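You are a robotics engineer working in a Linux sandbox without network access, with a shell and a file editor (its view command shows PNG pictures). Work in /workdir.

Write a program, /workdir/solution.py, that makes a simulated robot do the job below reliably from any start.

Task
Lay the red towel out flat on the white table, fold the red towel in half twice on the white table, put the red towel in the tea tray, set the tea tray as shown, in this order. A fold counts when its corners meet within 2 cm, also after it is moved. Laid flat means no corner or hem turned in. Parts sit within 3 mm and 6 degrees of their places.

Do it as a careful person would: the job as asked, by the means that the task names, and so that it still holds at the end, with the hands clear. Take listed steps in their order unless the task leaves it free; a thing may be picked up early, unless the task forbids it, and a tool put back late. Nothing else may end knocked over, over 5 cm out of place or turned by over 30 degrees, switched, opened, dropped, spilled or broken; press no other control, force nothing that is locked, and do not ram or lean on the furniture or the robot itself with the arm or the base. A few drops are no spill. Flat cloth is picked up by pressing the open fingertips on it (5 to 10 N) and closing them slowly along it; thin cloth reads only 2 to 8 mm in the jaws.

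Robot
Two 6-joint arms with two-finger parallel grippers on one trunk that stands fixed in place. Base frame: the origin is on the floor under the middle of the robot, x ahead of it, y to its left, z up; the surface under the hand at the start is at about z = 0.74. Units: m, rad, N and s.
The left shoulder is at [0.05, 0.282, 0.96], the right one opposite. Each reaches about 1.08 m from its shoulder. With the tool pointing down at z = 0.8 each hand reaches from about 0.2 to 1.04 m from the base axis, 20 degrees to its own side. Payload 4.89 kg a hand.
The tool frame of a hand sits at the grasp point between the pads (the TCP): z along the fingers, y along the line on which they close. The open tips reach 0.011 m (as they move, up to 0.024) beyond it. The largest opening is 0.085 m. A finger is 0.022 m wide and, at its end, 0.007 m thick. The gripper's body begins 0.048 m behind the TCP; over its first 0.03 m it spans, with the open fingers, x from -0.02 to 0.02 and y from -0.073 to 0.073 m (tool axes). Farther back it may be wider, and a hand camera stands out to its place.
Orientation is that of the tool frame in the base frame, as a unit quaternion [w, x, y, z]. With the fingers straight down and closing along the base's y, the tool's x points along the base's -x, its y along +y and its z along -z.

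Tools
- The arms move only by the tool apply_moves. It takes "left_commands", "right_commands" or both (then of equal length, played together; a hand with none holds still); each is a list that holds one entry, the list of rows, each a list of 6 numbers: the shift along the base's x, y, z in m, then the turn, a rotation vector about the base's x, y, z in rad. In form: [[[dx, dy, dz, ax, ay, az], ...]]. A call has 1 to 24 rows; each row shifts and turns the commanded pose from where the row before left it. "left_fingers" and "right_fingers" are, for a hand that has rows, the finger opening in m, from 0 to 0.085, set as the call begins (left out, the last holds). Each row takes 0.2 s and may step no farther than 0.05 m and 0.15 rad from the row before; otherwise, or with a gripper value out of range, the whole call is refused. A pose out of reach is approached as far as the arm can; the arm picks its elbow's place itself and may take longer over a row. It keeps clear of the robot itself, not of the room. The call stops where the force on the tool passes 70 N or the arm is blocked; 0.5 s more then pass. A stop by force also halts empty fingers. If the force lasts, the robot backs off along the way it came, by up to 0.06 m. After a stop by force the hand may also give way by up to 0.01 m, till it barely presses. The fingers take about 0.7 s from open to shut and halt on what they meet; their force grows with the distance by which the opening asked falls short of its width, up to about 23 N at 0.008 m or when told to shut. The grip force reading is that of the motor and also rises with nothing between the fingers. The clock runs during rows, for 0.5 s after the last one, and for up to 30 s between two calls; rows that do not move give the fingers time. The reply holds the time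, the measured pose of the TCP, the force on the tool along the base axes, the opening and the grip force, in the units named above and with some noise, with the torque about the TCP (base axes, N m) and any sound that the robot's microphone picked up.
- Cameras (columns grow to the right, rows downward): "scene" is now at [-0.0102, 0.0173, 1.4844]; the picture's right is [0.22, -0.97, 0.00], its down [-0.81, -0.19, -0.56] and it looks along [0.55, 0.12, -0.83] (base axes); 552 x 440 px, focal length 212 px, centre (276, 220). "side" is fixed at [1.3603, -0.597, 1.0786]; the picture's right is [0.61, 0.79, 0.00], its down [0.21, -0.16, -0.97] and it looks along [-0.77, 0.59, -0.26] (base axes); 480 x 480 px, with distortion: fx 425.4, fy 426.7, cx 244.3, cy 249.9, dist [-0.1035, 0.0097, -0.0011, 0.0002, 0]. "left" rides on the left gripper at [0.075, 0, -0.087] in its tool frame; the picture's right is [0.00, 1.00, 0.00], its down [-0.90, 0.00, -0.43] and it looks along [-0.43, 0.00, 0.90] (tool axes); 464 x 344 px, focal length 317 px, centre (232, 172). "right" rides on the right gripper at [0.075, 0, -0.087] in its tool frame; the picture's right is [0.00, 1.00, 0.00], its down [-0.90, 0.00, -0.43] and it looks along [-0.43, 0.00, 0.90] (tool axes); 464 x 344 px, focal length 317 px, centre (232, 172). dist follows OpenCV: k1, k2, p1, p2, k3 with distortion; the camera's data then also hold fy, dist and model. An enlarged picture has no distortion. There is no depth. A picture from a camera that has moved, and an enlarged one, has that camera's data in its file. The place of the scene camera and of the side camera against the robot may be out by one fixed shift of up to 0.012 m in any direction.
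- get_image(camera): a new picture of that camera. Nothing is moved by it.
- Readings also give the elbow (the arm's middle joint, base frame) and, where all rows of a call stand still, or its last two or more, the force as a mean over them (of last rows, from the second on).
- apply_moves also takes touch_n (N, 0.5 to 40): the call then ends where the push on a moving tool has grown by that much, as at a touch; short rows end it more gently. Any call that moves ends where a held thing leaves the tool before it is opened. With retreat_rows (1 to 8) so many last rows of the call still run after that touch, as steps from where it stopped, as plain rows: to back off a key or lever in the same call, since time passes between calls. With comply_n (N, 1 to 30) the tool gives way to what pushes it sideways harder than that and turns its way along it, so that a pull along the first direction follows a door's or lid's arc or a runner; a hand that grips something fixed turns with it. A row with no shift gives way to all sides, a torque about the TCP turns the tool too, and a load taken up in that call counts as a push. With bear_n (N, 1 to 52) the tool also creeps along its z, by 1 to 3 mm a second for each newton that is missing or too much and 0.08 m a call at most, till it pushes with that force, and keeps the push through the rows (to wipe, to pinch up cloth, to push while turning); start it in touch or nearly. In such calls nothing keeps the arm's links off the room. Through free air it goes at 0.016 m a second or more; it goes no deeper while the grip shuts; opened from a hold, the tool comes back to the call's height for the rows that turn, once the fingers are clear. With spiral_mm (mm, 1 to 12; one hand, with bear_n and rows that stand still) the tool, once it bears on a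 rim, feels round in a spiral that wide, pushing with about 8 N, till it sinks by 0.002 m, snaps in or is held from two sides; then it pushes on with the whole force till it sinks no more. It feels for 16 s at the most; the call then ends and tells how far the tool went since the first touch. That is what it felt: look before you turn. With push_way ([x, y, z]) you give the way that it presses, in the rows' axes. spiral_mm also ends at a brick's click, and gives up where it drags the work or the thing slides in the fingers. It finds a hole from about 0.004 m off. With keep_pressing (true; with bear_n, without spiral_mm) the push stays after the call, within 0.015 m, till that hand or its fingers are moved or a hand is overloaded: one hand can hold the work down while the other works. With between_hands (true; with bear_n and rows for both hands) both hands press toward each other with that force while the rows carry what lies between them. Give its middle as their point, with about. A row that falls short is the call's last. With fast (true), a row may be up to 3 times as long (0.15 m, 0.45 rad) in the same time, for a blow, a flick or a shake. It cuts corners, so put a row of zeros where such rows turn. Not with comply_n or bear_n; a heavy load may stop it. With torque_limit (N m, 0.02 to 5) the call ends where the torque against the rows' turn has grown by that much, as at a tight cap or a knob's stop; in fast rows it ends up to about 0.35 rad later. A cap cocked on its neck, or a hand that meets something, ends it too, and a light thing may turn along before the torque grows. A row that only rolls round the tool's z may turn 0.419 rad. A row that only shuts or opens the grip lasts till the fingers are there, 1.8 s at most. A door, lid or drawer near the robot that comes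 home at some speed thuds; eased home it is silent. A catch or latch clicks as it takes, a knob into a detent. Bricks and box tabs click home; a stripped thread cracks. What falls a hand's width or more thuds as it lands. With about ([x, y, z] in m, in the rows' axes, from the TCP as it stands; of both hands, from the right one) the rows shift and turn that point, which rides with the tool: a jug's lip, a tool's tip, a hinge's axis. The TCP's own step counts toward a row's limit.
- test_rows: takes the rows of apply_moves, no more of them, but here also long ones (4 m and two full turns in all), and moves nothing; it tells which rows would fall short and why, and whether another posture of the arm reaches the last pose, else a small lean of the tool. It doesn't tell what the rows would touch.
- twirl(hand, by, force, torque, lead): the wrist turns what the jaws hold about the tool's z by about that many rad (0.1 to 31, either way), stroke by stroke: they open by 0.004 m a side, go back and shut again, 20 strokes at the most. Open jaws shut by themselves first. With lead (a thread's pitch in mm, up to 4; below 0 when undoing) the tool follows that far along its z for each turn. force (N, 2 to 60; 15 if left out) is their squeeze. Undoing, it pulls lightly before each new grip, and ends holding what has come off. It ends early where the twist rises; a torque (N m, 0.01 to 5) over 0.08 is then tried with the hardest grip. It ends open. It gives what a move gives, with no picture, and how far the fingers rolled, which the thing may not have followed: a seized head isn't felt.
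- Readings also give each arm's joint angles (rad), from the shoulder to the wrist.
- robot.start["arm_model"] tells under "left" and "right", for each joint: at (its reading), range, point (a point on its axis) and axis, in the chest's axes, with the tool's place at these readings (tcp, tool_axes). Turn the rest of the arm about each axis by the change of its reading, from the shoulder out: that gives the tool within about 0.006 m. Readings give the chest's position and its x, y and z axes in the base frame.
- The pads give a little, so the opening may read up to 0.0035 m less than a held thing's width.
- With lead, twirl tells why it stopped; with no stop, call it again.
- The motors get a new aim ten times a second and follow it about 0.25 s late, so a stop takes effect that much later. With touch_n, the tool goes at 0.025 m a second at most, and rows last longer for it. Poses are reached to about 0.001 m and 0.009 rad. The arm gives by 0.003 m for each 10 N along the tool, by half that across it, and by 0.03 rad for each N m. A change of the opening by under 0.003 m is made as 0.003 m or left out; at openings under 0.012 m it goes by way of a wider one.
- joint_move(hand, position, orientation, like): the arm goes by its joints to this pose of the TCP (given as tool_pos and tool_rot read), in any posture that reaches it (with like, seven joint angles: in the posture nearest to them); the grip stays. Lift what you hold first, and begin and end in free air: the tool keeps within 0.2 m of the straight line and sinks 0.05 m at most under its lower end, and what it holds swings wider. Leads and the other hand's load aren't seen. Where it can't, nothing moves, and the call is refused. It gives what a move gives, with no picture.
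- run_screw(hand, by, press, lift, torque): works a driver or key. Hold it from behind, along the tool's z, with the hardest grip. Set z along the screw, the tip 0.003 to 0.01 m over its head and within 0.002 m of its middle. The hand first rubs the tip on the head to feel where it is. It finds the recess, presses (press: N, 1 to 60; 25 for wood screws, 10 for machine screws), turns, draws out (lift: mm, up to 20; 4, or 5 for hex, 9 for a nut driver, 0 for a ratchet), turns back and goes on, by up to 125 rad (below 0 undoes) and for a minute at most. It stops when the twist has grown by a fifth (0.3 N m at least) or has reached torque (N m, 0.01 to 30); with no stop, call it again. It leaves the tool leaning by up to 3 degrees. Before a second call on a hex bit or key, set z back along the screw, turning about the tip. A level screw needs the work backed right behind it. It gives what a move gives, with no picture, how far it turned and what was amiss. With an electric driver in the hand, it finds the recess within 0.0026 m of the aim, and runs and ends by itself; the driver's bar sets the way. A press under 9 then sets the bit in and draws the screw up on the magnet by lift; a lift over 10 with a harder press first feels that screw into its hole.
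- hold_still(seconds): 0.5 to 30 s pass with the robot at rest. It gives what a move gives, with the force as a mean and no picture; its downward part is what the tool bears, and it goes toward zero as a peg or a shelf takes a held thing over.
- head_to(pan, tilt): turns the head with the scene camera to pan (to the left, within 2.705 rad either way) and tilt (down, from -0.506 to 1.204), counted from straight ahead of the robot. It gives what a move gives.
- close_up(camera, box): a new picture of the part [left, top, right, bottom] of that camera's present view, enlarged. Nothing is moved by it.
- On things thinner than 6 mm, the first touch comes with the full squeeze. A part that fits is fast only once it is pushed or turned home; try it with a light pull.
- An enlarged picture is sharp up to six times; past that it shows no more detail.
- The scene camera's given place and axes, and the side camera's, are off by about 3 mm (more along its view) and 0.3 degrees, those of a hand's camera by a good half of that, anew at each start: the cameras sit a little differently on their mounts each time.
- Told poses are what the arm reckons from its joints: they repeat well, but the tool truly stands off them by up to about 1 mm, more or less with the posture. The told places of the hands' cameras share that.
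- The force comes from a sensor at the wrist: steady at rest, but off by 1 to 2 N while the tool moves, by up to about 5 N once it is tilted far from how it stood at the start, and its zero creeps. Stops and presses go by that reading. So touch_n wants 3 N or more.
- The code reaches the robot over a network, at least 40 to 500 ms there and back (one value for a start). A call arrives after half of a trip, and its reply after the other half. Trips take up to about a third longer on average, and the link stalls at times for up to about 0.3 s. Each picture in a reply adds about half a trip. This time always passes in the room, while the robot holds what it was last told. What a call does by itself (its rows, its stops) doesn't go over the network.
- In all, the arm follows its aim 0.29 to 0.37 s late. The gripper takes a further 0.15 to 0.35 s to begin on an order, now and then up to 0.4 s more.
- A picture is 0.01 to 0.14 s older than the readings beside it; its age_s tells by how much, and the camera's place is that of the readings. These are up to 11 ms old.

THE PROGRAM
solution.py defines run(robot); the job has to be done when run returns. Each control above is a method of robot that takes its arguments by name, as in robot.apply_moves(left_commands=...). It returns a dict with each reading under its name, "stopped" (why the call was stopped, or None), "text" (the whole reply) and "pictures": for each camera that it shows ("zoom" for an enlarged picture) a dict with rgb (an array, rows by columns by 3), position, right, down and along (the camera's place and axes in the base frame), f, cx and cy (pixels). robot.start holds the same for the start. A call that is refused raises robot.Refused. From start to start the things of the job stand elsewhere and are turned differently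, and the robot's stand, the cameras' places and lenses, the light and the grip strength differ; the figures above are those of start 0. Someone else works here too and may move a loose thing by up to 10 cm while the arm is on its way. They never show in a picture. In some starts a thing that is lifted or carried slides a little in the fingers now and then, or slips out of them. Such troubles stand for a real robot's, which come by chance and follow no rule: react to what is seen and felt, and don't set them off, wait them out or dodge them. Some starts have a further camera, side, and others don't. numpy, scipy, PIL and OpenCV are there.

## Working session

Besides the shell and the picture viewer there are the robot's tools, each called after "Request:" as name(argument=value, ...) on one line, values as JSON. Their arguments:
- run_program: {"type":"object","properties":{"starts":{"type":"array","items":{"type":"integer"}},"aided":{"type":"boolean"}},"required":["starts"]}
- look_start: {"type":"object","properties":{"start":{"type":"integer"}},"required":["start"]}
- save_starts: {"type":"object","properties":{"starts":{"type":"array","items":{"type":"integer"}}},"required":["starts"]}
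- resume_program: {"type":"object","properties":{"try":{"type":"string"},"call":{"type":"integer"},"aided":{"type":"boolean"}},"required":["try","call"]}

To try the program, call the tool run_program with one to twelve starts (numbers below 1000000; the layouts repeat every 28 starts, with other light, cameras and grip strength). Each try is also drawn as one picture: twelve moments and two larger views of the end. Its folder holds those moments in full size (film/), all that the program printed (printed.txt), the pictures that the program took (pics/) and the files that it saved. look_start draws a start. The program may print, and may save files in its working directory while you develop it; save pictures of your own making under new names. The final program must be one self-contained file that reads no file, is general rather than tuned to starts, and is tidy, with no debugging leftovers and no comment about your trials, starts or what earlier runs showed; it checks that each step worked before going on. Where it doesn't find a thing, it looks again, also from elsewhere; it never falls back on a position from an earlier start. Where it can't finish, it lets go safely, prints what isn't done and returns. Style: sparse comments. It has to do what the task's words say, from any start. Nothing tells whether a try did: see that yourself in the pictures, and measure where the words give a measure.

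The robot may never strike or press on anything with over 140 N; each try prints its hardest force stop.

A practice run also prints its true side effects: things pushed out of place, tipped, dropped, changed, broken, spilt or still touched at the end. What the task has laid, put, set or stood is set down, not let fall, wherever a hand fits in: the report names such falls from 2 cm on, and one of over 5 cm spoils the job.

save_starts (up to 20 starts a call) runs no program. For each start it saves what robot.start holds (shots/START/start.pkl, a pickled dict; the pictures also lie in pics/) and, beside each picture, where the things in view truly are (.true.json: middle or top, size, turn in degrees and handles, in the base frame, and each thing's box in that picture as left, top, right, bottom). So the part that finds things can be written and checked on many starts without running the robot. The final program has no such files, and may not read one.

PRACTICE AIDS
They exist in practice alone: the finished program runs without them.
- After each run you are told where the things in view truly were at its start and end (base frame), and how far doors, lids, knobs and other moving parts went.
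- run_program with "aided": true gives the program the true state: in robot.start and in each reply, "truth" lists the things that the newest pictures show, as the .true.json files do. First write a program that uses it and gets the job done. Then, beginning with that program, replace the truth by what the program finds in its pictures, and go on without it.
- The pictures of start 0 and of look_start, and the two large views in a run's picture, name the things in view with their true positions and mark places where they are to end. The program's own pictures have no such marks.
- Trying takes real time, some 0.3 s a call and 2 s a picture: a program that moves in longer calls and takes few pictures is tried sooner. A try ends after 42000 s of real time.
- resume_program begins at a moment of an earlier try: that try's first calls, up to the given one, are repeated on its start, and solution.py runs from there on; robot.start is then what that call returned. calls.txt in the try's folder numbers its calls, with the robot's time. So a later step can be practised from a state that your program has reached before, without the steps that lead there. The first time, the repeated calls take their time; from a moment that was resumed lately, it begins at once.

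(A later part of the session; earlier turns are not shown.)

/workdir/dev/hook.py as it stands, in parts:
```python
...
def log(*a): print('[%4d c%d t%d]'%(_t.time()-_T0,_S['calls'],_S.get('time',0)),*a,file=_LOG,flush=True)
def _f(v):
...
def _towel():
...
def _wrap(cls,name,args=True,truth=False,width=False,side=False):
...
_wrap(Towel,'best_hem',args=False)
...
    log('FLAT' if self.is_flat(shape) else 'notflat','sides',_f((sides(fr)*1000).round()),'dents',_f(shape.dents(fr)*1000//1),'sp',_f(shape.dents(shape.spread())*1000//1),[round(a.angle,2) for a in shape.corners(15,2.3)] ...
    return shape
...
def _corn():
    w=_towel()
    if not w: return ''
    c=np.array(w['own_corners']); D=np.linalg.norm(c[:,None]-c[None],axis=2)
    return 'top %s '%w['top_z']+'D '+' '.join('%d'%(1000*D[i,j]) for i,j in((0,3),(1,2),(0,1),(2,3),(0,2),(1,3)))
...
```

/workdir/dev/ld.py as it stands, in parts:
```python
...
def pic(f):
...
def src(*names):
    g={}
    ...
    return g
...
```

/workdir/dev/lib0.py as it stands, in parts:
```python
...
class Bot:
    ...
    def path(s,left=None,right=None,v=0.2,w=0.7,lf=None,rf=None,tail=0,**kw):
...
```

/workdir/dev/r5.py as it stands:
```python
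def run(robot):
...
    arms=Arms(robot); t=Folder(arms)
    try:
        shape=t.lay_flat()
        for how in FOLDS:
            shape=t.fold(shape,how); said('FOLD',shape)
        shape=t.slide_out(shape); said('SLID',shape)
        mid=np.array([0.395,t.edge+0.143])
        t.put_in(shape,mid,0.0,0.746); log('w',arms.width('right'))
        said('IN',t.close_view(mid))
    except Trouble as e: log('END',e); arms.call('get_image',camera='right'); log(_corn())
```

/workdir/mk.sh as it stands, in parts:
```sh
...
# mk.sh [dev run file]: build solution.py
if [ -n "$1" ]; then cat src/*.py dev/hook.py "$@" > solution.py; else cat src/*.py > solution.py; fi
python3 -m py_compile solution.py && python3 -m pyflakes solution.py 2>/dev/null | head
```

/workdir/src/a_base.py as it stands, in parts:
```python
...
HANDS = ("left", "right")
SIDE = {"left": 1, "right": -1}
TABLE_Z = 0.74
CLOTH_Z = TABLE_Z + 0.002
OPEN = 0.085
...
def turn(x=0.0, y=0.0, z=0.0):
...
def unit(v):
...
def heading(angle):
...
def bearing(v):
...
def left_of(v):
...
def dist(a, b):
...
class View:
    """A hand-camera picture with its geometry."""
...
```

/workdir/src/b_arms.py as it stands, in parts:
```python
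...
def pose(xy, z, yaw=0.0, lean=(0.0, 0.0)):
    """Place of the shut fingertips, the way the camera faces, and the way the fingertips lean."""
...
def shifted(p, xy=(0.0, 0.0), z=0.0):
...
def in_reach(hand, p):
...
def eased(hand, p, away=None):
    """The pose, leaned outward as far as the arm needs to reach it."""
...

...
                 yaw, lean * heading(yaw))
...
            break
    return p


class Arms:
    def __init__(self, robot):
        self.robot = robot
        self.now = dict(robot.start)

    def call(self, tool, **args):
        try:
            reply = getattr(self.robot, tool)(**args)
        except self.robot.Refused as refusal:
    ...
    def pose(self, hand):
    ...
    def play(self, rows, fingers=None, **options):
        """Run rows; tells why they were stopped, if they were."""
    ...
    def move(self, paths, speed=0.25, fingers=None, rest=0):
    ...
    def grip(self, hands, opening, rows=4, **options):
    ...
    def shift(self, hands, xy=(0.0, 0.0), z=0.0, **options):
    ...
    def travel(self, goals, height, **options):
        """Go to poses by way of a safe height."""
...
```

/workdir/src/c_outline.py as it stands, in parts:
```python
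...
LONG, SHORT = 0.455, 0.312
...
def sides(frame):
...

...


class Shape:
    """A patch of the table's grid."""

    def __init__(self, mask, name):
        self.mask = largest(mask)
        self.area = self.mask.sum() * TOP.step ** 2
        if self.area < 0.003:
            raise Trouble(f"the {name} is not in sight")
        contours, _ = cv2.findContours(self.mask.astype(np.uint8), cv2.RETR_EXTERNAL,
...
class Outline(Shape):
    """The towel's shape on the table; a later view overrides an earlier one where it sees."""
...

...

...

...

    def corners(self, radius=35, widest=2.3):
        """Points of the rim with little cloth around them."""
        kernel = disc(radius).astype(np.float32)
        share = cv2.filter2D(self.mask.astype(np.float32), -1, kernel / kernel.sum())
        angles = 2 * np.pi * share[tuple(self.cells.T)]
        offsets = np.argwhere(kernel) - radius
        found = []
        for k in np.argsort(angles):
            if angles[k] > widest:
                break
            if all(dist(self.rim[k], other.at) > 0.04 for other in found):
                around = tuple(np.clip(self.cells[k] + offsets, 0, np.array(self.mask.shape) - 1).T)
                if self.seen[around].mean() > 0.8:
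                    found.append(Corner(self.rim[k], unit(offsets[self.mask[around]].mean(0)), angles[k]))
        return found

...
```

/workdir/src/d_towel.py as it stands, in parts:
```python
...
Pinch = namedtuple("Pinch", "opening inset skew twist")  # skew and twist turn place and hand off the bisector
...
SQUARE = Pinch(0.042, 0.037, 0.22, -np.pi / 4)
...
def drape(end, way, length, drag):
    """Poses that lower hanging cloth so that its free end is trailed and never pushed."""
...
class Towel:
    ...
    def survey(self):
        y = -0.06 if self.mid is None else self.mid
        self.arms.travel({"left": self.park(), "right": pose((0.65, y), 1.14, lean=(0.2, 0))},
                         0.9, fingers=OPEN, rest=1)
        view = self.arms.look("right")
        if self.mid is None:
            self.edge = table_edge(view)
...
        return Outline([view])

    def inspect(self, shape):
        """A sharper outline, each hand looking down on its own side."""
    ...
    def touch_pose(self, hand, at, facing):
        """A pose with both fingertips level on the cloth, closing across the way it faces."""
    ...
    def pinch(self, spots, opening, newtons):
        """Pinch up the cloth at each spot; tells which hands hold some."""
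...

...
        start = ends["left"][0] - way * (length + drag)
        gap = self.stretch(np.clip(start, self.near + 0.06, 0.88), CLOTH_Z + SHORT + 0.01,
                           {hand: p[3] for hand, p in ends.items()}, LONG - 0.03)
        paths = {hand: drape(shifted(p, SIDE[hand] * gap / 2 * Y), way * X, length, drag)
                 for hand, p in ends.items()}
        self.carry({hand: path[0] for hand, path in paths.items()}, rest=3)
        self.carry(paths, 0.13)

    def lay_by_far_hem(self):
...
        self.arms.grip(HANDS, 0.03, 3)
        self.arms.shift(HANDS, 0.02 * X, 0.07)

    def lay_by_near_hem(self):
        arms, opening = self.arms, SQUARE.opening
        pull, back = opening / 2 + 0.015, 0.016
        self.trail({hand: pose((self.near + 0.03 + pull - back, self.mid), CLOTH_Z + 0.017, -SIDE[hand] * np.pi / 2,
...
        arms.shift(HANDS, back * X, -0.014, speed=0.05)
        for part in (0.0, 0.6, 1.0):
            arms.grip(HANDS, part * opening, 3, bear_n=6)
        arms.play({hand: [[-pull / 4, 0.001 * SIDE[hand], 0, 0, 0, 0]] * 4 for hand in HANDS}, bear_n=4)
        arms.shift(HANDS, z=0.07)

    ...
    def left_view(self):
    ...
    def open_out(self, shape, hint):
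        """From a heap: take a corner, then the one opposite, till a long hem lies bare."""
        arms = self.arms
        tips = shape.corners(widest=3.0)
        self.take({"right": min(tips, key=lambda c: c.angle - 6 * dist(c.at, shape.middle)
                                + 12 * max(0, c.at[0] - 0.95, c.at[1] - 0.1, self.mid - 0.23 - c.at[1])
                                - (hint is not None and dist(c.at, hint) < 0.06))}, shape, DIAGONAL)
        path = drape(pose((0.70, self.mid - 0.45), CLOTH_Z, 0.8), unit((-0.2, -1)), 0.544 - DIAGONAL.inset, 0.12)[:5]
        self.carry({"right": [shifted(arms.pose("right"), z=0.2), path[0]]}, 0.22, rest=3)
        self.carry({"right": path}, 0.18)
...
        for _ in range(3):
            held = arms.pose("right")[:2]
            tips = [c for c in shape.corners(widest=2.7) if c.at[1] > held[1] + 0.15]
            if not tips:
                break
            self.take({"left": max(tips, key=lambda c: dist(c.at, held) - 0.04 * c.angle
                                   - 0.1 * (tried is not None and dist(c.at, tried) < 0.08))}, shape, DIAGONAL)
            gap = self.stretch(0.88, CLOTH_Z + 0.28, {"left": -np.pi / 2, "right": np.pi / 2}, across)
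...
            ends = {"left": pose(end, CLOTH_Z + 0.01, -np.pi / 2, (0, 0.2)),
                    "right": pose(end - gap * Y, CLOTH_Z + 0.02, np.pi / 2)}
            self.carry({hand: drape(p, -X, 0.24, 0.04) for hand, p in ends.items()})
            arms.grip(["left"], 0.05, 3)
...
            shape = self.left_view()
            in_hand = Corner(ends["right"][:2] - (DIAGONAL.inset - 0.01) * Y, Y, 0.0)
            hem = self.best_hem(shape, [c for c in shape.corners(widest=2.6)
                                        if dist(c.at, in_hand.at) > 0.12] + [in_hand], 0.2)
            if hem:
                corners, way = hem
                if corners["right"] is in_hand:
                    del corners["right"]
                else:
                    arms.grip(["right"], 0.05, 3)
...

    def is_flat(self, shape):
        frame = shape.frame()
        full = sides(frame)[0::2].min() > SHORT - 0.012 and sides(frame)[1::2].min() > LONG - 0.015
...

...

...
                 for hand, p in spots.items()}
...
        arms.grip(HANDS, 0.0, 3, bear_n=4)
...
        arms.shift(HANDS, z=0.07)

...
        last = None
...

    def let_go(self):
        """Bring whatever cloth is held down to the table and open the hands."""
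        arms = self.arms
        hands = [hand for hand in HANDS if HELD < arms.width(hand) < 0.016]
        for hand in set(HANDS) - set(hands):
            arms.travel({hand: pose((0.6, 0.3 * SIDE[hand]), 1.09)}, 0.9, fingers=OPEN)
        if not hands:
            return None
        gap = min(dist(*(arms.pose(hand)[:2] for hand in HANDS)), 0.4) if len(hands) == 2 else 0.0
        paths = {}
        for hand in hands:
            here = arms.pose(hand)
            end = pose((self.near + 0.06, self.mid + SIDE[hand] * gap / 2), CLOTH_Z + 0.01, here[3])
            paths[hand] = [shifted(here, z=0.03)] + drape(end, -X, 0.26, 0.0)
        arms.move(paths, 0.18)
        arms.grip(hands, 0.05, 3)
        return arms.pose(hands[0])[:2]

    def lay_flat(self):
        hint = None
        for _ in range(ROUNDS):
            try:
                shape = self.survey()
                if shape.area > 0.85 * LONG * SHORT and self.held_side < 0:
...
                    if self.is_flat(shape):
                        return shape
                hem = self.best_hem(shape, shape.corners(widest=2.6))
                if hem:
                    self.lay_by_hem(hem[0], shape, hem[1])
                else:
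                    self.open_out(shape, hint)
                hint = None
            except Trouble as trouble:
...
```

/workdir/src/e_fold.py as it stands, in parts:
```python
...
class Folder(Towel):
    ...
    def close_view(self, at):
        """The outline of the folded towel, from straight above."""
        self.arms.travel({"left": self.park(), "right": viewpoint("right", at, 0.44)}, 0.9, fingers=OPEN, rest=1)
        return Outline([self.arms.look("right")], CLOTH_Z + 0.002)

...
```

View /workdir/v/m1.png

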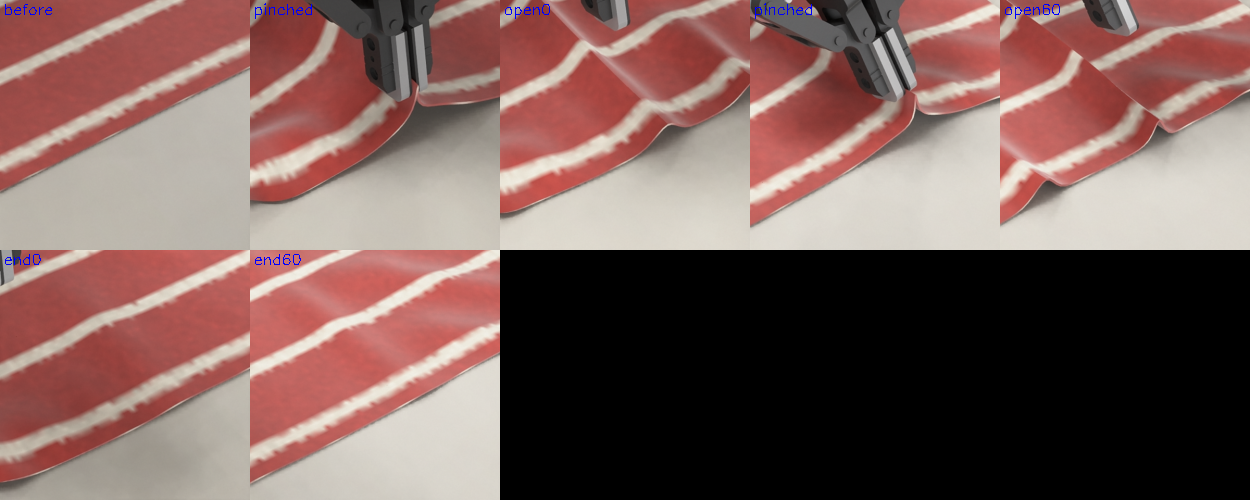

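```bash
cd /workdir && python3 - <<'E'
p='src/b_arms.py'; s=open(p).read()
s=s.replace('''class Arms:''','''def viewpoint(hand, at, height, yaw=0.0, least=-0.25):
    """A pose whose camera, at a height over the table, looks as steeply down on a place as reach allows."""
    for lean in np.arange(least, 0.8, 0.05):
        back = height * np.tan(0.25 + lean) - 0.111 * np.sin(lean) - 0.075 * np.cos(lean)
        p = pose(at - back * heading(yaw), TABLE_Z + height - 0.111 * np.cos(lean) + 0.075 * np.sin(lean),
                 yaw, lean * heading(yaw))
        if in_reach(hand, p):
            break
    return p


class Arms:''')
open(p,'w').write(s)

p='src/c_outline.py'; s=open(p).read()
s=s.replace('''    def corners(self''','''    def spread(self):
        """The frame that the towel would fill if it lay flat."""
        half = np.array([SHORT, LONG]) / 2

        def misfit(p):
            beyond = (abs((self.rim[::6] - p[:2]) @ turn(z=p[2])[:2, :2]) - half).max(1)
            return beyond * (1 + 2 * (beyond > 0))

        frame = self.frame()
        start = [*frame.mean(0), bearing(frame[1] + frame[2] - frame[0] - frame[3])]
        p = optimize.least_squares(misfit, start, loss="soft_l1", f_scale=0.002).x
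        return p[:2] + (half * [[-1, -1], [1, -1], [1, 1], [-1, 1]]) @ turn(z=p[2])[:2, :2].T

    def corners(self''')
s=s.replace('''class Shape:''','''def bisector(frame, k):
    """The way into a frame from one of its corners."""
    return unit(unit(frame[k - 1] - frame[k]) + unit(frame[(k + 1) % 4] - frame[k]))


class Shape:''')
open(p,'w').write(s)

p='src/d_towel.py'; s=open(p).read()
s=s.replace("DIAGONAL = Pinch(0.048, 0.034, 0.0, 0.0)","DIAGONAL = Pinch(0.048, 0.058, 0.0, 0.0)  # well inside, since a sharply bent tip stays hooked")
s=s.replace("self.mid = self.edge + LONG / 2 + 0.015","self.mid = self.edge + LONG / 2 + 0.022")
s=s.replace('''    def trail(self, ends, way, drag):
        """Draw the held hem taut and trail the towel onto the table, up to the hands' last poses."""
        length = SHORT - 0.04
''','''    def trail(self, ends, way, length, drag):
        """Draw the held hem taut and trail the towel onto the table, the hands ending about their poses."""
''')
s=s.replace("drape(pose((p[0], self.mid + SIDE[hand] * gap / 2), p[2], p[3], p[4:]), way * X, length, drag)","drape(shifted(p, SIDE[hand] * gap / 2 * Y), way * X, length, drag)")
s=s.replace('''        self.trail({hand: pose((1.04, 0), CLOTH_Z + 0.008, SIDE[hand] * -2.2, (0.3, 0.1 * (hand == "left")))
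                    for hand in HANDS}, 1, 1.04 - self.near - SHORT + 0.06)''','''        length = SHORT - 0.016 - 0.7 * DIAGONAL.inset
        self.trail({hand: pose((1.03, self.mid + 0.012), CLOTH_Z + 0.008, SIDE[hand] * -2.2,
                               (0.3, 0.1 * (hand == "left"))) for hand in HANDS}, 1, length, 1.05 - self.near - length)''')
s=s.replace('''pose((self.near + 0.03 + pull - back, 0), CLOTH_Z + 0.017, -SIDE[hand] * np.pi / 2,
                               (0, 0.2 * (hand == "left"))) for hand in HANDS}, -1, 0.08)''','''pose((self.near + 0.03 + pull - back, self.mid), CLOTH_Z + 0.017, -SIDE[hand] * np.pi / 2,
                               (0, 0.2 * (hand == "left"))) for hand in HANDS}, -1, SHORT - 0.04, 0.08)''')
s=s.replace("unit((-0.2, -1)), 0.51, 0.12)[:5]","unit((-0.2, -1)), 0.544 - DIAGONAL.inset, 0.12)[:5]")
s=s.replace('''{"left": -np.pi / 2, "right": np.pi / 2}, 0.48)''','''{"left": -np.pi / 2, "right": np.pi / 2}, across)''')
s=s.replace("        shape, tried = self.left_view(), None\n","        shape, tried, across = self.left_view(), None, 0.548 - 2 * DIAGONAL.inset\n")
s=s.replace("tried = end if gap < 0.47 else None","tried = end if gap < across - 0.01 else None")
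s=s.replace("end = np.array([self.near + 0.05, self.mid + 0.21])","end = np.array([self.near + 0.05, self.mid + across / 2 - 0.03])")
s=s.replace('''ends["right"][:2] - 0.025 * Y, Y, 0.0)''','''ends["right"][:2] - (DIAGONAL.inset - 0.01) * Y, Y, 0.0)''')
a=s.index('    def flaws(self'); b=s.index('    def let_go')
s=s[:a]+'''    def is_flat(self, shape):
        frame = shape.frame()
        full = sides(frame)[0::2].min() > SHORT - 0.012 and sides(frame)[1::2].min() > LONG - 0.015
        return full and shape.dents(frame).max() < 0.008

    def untuck(self, hand, corner, inward, depth):
        """Lift the cloth behind a tucked corner and set it down so that the tip trails out."""
        arms, facing = self.arms, left_of(inward)
        spot = self.touch_pose(hand, corner + np.clip(2 * depth + 0.05, 0.072, 0.11) * inward,
                               facing * np.sign(facing[1]) * -SIDE[hand])
        arms.travel({hand: shifted(spot, z=0.1)}, 0.88, fingers=0.04)
        self.pinch({hand: spot}, 0.04, 8)
        arms.move({hand: [shifted(spot, z=0.05), shifted(spot, 0.02 * inward, 0.03),
                          shifted(spot, 0.03 * inward, 0.004)]}, 0.06)
        arms.grip([hand], 0.03, 3)
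        arms.shift([hand], z=0.06)

    def smooth(self, shape, k):
        """Press on two opposite tips and draw them out to their places."""
        arms, frame = self.arms, shape.spread()
        spots, pulls = {}, {}
        for hand, j in zip(HANDS, (k % 2 + 2, k % 2)):
            inward = bisector(frame, j)
            tip = shape.rim[np.argmin(shape.rim @ inward + 0.2 * np.linalg.norm(shape.rim - frame[j], axis=1))]
            at = tip + 0.013 * inward
            at[1] = max(at[1], self.edge + 0.008)
            spots[hand] = eased(hand, pose(at, CLOTH_Z + 0.001, -SIDE[hand] * np.pi / 2, (0, 0.2 * (hand == "left"))))
            pulls[hand] = frame[j] - tip - 0.005 * inward
            pulls[hand][1] = max(pulls[hand][1], self.edge + 0.004 - at[1])
        spots = {hand: eased(hand, shifted(p, pulls[hand] + 0.005 * X)) - pose(pulls[hand] + 0.005 * X, 0)
                 for hand, p in spots.items()}
        arms.travel({hand: shifted(p, z=0.03) for hand, p in spots.items()}, 0.86, fingers=0.0)
        arms.move(spots, 0.08)
        arms.grip(HANDS, 0.0, 3, bear_n=4)
        count = 2 + int(max(map(np.linalg.norm, pulls.values())) / 0.008)
        arms.play({hand: [[*(pull / count), 0, 0, 0, 0]] * count for hand, pull in pulls.items()}, bear_n=4)
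        arms.shift(HANDS, z=0.07)

    def touch_up(self, shape):
        """Mend the corners of the spread towel one at a time, as long as they are not far off."""
        last = None
        for _ in range(5):
            frame = shape.spread()
            dents = shape.dents(frame)
            if self.is_flat(shape) or dents.max() > 0.075:
                break
            depths = [((shape.rim - frame[k]) @ bisector(frame, k)).min() for k in range(4)]
            k = int(np.argmax(dents + depths))
            sharp = any(dist(c.at, frame[k]) < depths[k] + 0.025 for c in shape.corners(15, 1.8))
            if k == last or not sharp:
                self.untuck("left" if k > 1 else "right", frame[k], bisector(frame, k), depths[k])
                shape = self.inspect(self.survey())
            self.smooth(shape, k)
            shape, last = self.inspect(self.survey()), k
        return shape

'''+s[b:]
s=s.replace('''                    shape = self.inspect(shape)
                    flaws = self.flaws(shape)
                    if not flaws.any():
                        return shape
                    again = not again and not flaws[1:3].any()
                    self.held_side = 1 if again else -1
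''','''                    shape = self.touch_up(self.inspect(shape))
                    if self.is_flat(shape):
                        return shape
''').replace("hint, again = None, False","hint = None")
open(p,'w').write(s)

p='src/e_fold.py'; s=open(p).read()
s=s.replace('''"right": pose(at + 0.048 * X, 1.04, lean=(-0.25, 0))},
                         0.9, fingers=OPEN, rest=1)''','''"right": viewpoint("right", at, 0.44)}, 0.9, fingers=OPEN, rest=1)''')
open(p,'w').write(s)

p='dev/hook.py'; s=open(p).read()
a=s.index('_ff=Towel.flaws'); b=s.index('def _corn')
s=s[:a]+'''_ins=Towel.inspect
def _ins2(self,shape):
    shape=_ins(self,shape); fr=shape.frame(); t=_towel()
    log('FLAT' if self.is_flat(shape) else 'notflat','sides',_f((sides(fr)*1000).round()),'dents',_f(shape.dents(fr)*1000//1),'sp',_f(shape.dents(shape.spread())*1000//1),[round(a.angle,2) for a in shape.corners(15,2.3)])
    return shape
Towel.inspect=_ins2
_wrap(Towel,'untuck'); _wrap(Towel,'smooth')
'''+s[b:]
open(p,'w').write(s)
E
sed -i 's/^def run(robot):/def run(robot):\n    global DIAGONAL,ROUNDS\n    k=int(np.asarray(robot.start["pictures"]["scene"]["rgb"]).sum()); DIAGONAL=DIAGONAL._replace(inset=[0.05,0.062][k%2]); ROUNDS=5; log("PARAM",DIAGONAL)/' dev/r5.py
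./mk.sh dev/r5.py; python3 dev/mock.py "
a=Arms(Mock()); t=Folder(a); s=t.inspect(t.survey()); print(s.spread())
for k in range(4):
    fr=s.spread(); t.untuck('left' if k>1 else 'right',fr[k],bisector(fr,k),0.015); print(a.pose('left').round(2),a.pose('right').round(2)); t.smooth(s,k); print('  ',a.pose('left').round(2),a.pose('right').round(2))
for at in ((0.8,-0.1),(0.76,-0.14),(0.395,-0.138)): print(viewpoint('right',np.array(at),0.44).round(2))
" | head -16;  python3 dev/mock.py | tail -4
python3 - <<'E'
import sys; sys.path.insert(0,'dev')
from ld import *
g=src(); globals().update(g)
for run,ks in (('109',(81,83,84)),('107',(80,83,84)),('102',(78,81,82)),('106',(0,))):
    fs=sorted(glob.glob('runs/046_start%s/pics/*_[lr]*t.png'%run))
    nums=[int(f.split('/')[-1][:3]) for f in fs]
    for i in range(2,len(fs)-2):
        if 'right' in fs[i] and 'left' in fs[i+1] and 'right' in fs[i+2]:
            vs=[View(pic(f)) for f in fs[i:i+3]]
            if vs[0].origin[2]>1.2 and vs[1].origin[2]>1.08:
                o=Outline(vs); fr=o.spread(); d=[((o.rim-fr[k])@bisector(fr,k)).min() for k in range(4)]
                print(run,nums[i],'dents',(o.dents(fr)*1000).round(),'depth',(np.array(d)*1000).round(),'sharp',[any(dist(c.at,fr[k])<d[k]+0.025 for c in o.corners(15,1.8)) for k in range(4)])
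E
```

```text
[[ 0.67393492 -0.26737658]
 [ 0.98593489 -0.26752447]
 [ 0.98615056  0.18747548]
 [ 0.6741506   0.18762337]]
[ 0.81  0.13  1.02 -1.57  0.2   0.1 ] [ 0.75 -0.19  0.81  2.36  0.   -0.  ]
   [ 0.98  0.18  0.81 -1.57  0.24  0.2 ] [ 0.68 -0.26  0.81  1.57 -0.   -0.  ]
[ 0.98  0.18  0.81 -1.57  0.24  0.2 ] [ 0.91 -0.19  0.81  0.78 -0.   -0.  ]
   [ 0.68  0.18  0.81 -1.57 -0.    0.2 ] [ 0.98 -0.26  0.81  1.57  0.12  0.02]
[ 0.91  0.11  0.81 -0.79  0.04 -0.04] [ 0.98 -0.26  0.81  1.57  0.12  0.02]
   [ 0.98  0.18  0.81 -1.57  0.24  0.2 ] [ 0.68 -0.26  0.81  1.57  0.    0.  ]
[ 0.75  0.11  0.81 -2.36  0.14  0.14] [ 0.68 -0.26  0.81  1.57  0.    0.  ]
   [ 0.68  0.18  0.81 -1.57  0.    0.2 ] [ 0.98 -0.26  0.81  1.57  0.12  0.02]
[ 0.78 -0.1   1.07  0.   -0.05 -0.  ]
[ 0.77 -0.14  1.06  0.   -0.15 -0.  ]
[ 0.44 -0.14  1.05  0.   -0.25 -0.  ]
[   0 c2 t2] < survey O(1.013)  
[   6 c70 t134] SLID at [0.69, -0.264] sides [295.0, 448.0, 278.0, 447.0] dents [0.0, 4.0, 3.0, 8.0] 
[   6 c78 t156] w 0.022
[   6 c80 t160] IN at [0.678, -0.264] sides [77.0, 283.0, 77.0, 278.0] dents [0.0, 0.0, 0.0, 0.0] 

109 81 dents [ 3. 17.  9.  5.] depth [ 3. 15. -4. -0.] sharp [True, False, True, True]
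109 133 dents [ 3. 16.  6.  3.] depth [ 2. 15. -6. -1.] sharp [True, False, True, True]
109 183 dents [1. 3. 7. 3.] depth [ 0.  2. -6. -1.] sharp [True, True, True, True]
107 80 dents [ 2.  4.  6. 17.] depth [ 1.  1. -6. 15.] sharp [False, True, True, False]
107 107 dents [31. 18.  5. 44.] depth [-0. 16.  1. 31.] sharp [True, False, True, True]
107 158 dents [ 1. 16.  4. 14.] depth [ 0. 15. -3. 14.] sharp [True, False, True, False]
107 200 dents [ 1. 18.  5. 13.] depth [-0. 17. -6. 10.] sharp [True, False, True, True]
107 241 dents [36. 22.  7. 30.] depth [30. 22.  0. 14.] sharp [True, False, True, False]
102 78 dents [46. 36.  8.  6.] depth [36. 36.  3.  3.] sharp [True, False, False, True]
102 123 dents [17. 24. 17. 19.] depth [12. 16.  8. 12.] sharp [True, True, False, True]
102 173 dents [19. 18.  3.  6.] depth [14. 16. -2.  2.] sharp [True, False, False, False]
102 222 dents [12. 18. 10. 12.] depth [ 4. 11.  4.  6.] sharp [False, False, False, True]
106 76 dents [37.  6.  6. 42.] depth [ 2.  4.  4. 11.] sharp [True, True, False, True]
106 129 dents [27. 18. 18. 38.] depth [ 4. 14.  7. 37.] sharp [True, True, True, True]
106 179 dents [ 5.  6.  6. 19.] depth [ 1.  3. -1. 15.] sharp [False, True, True, True]
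106 220 dents [ 2. 18.  8.  6.] depth [ 1. 18.  1.  5.] sharp [False, False, False, True]
```

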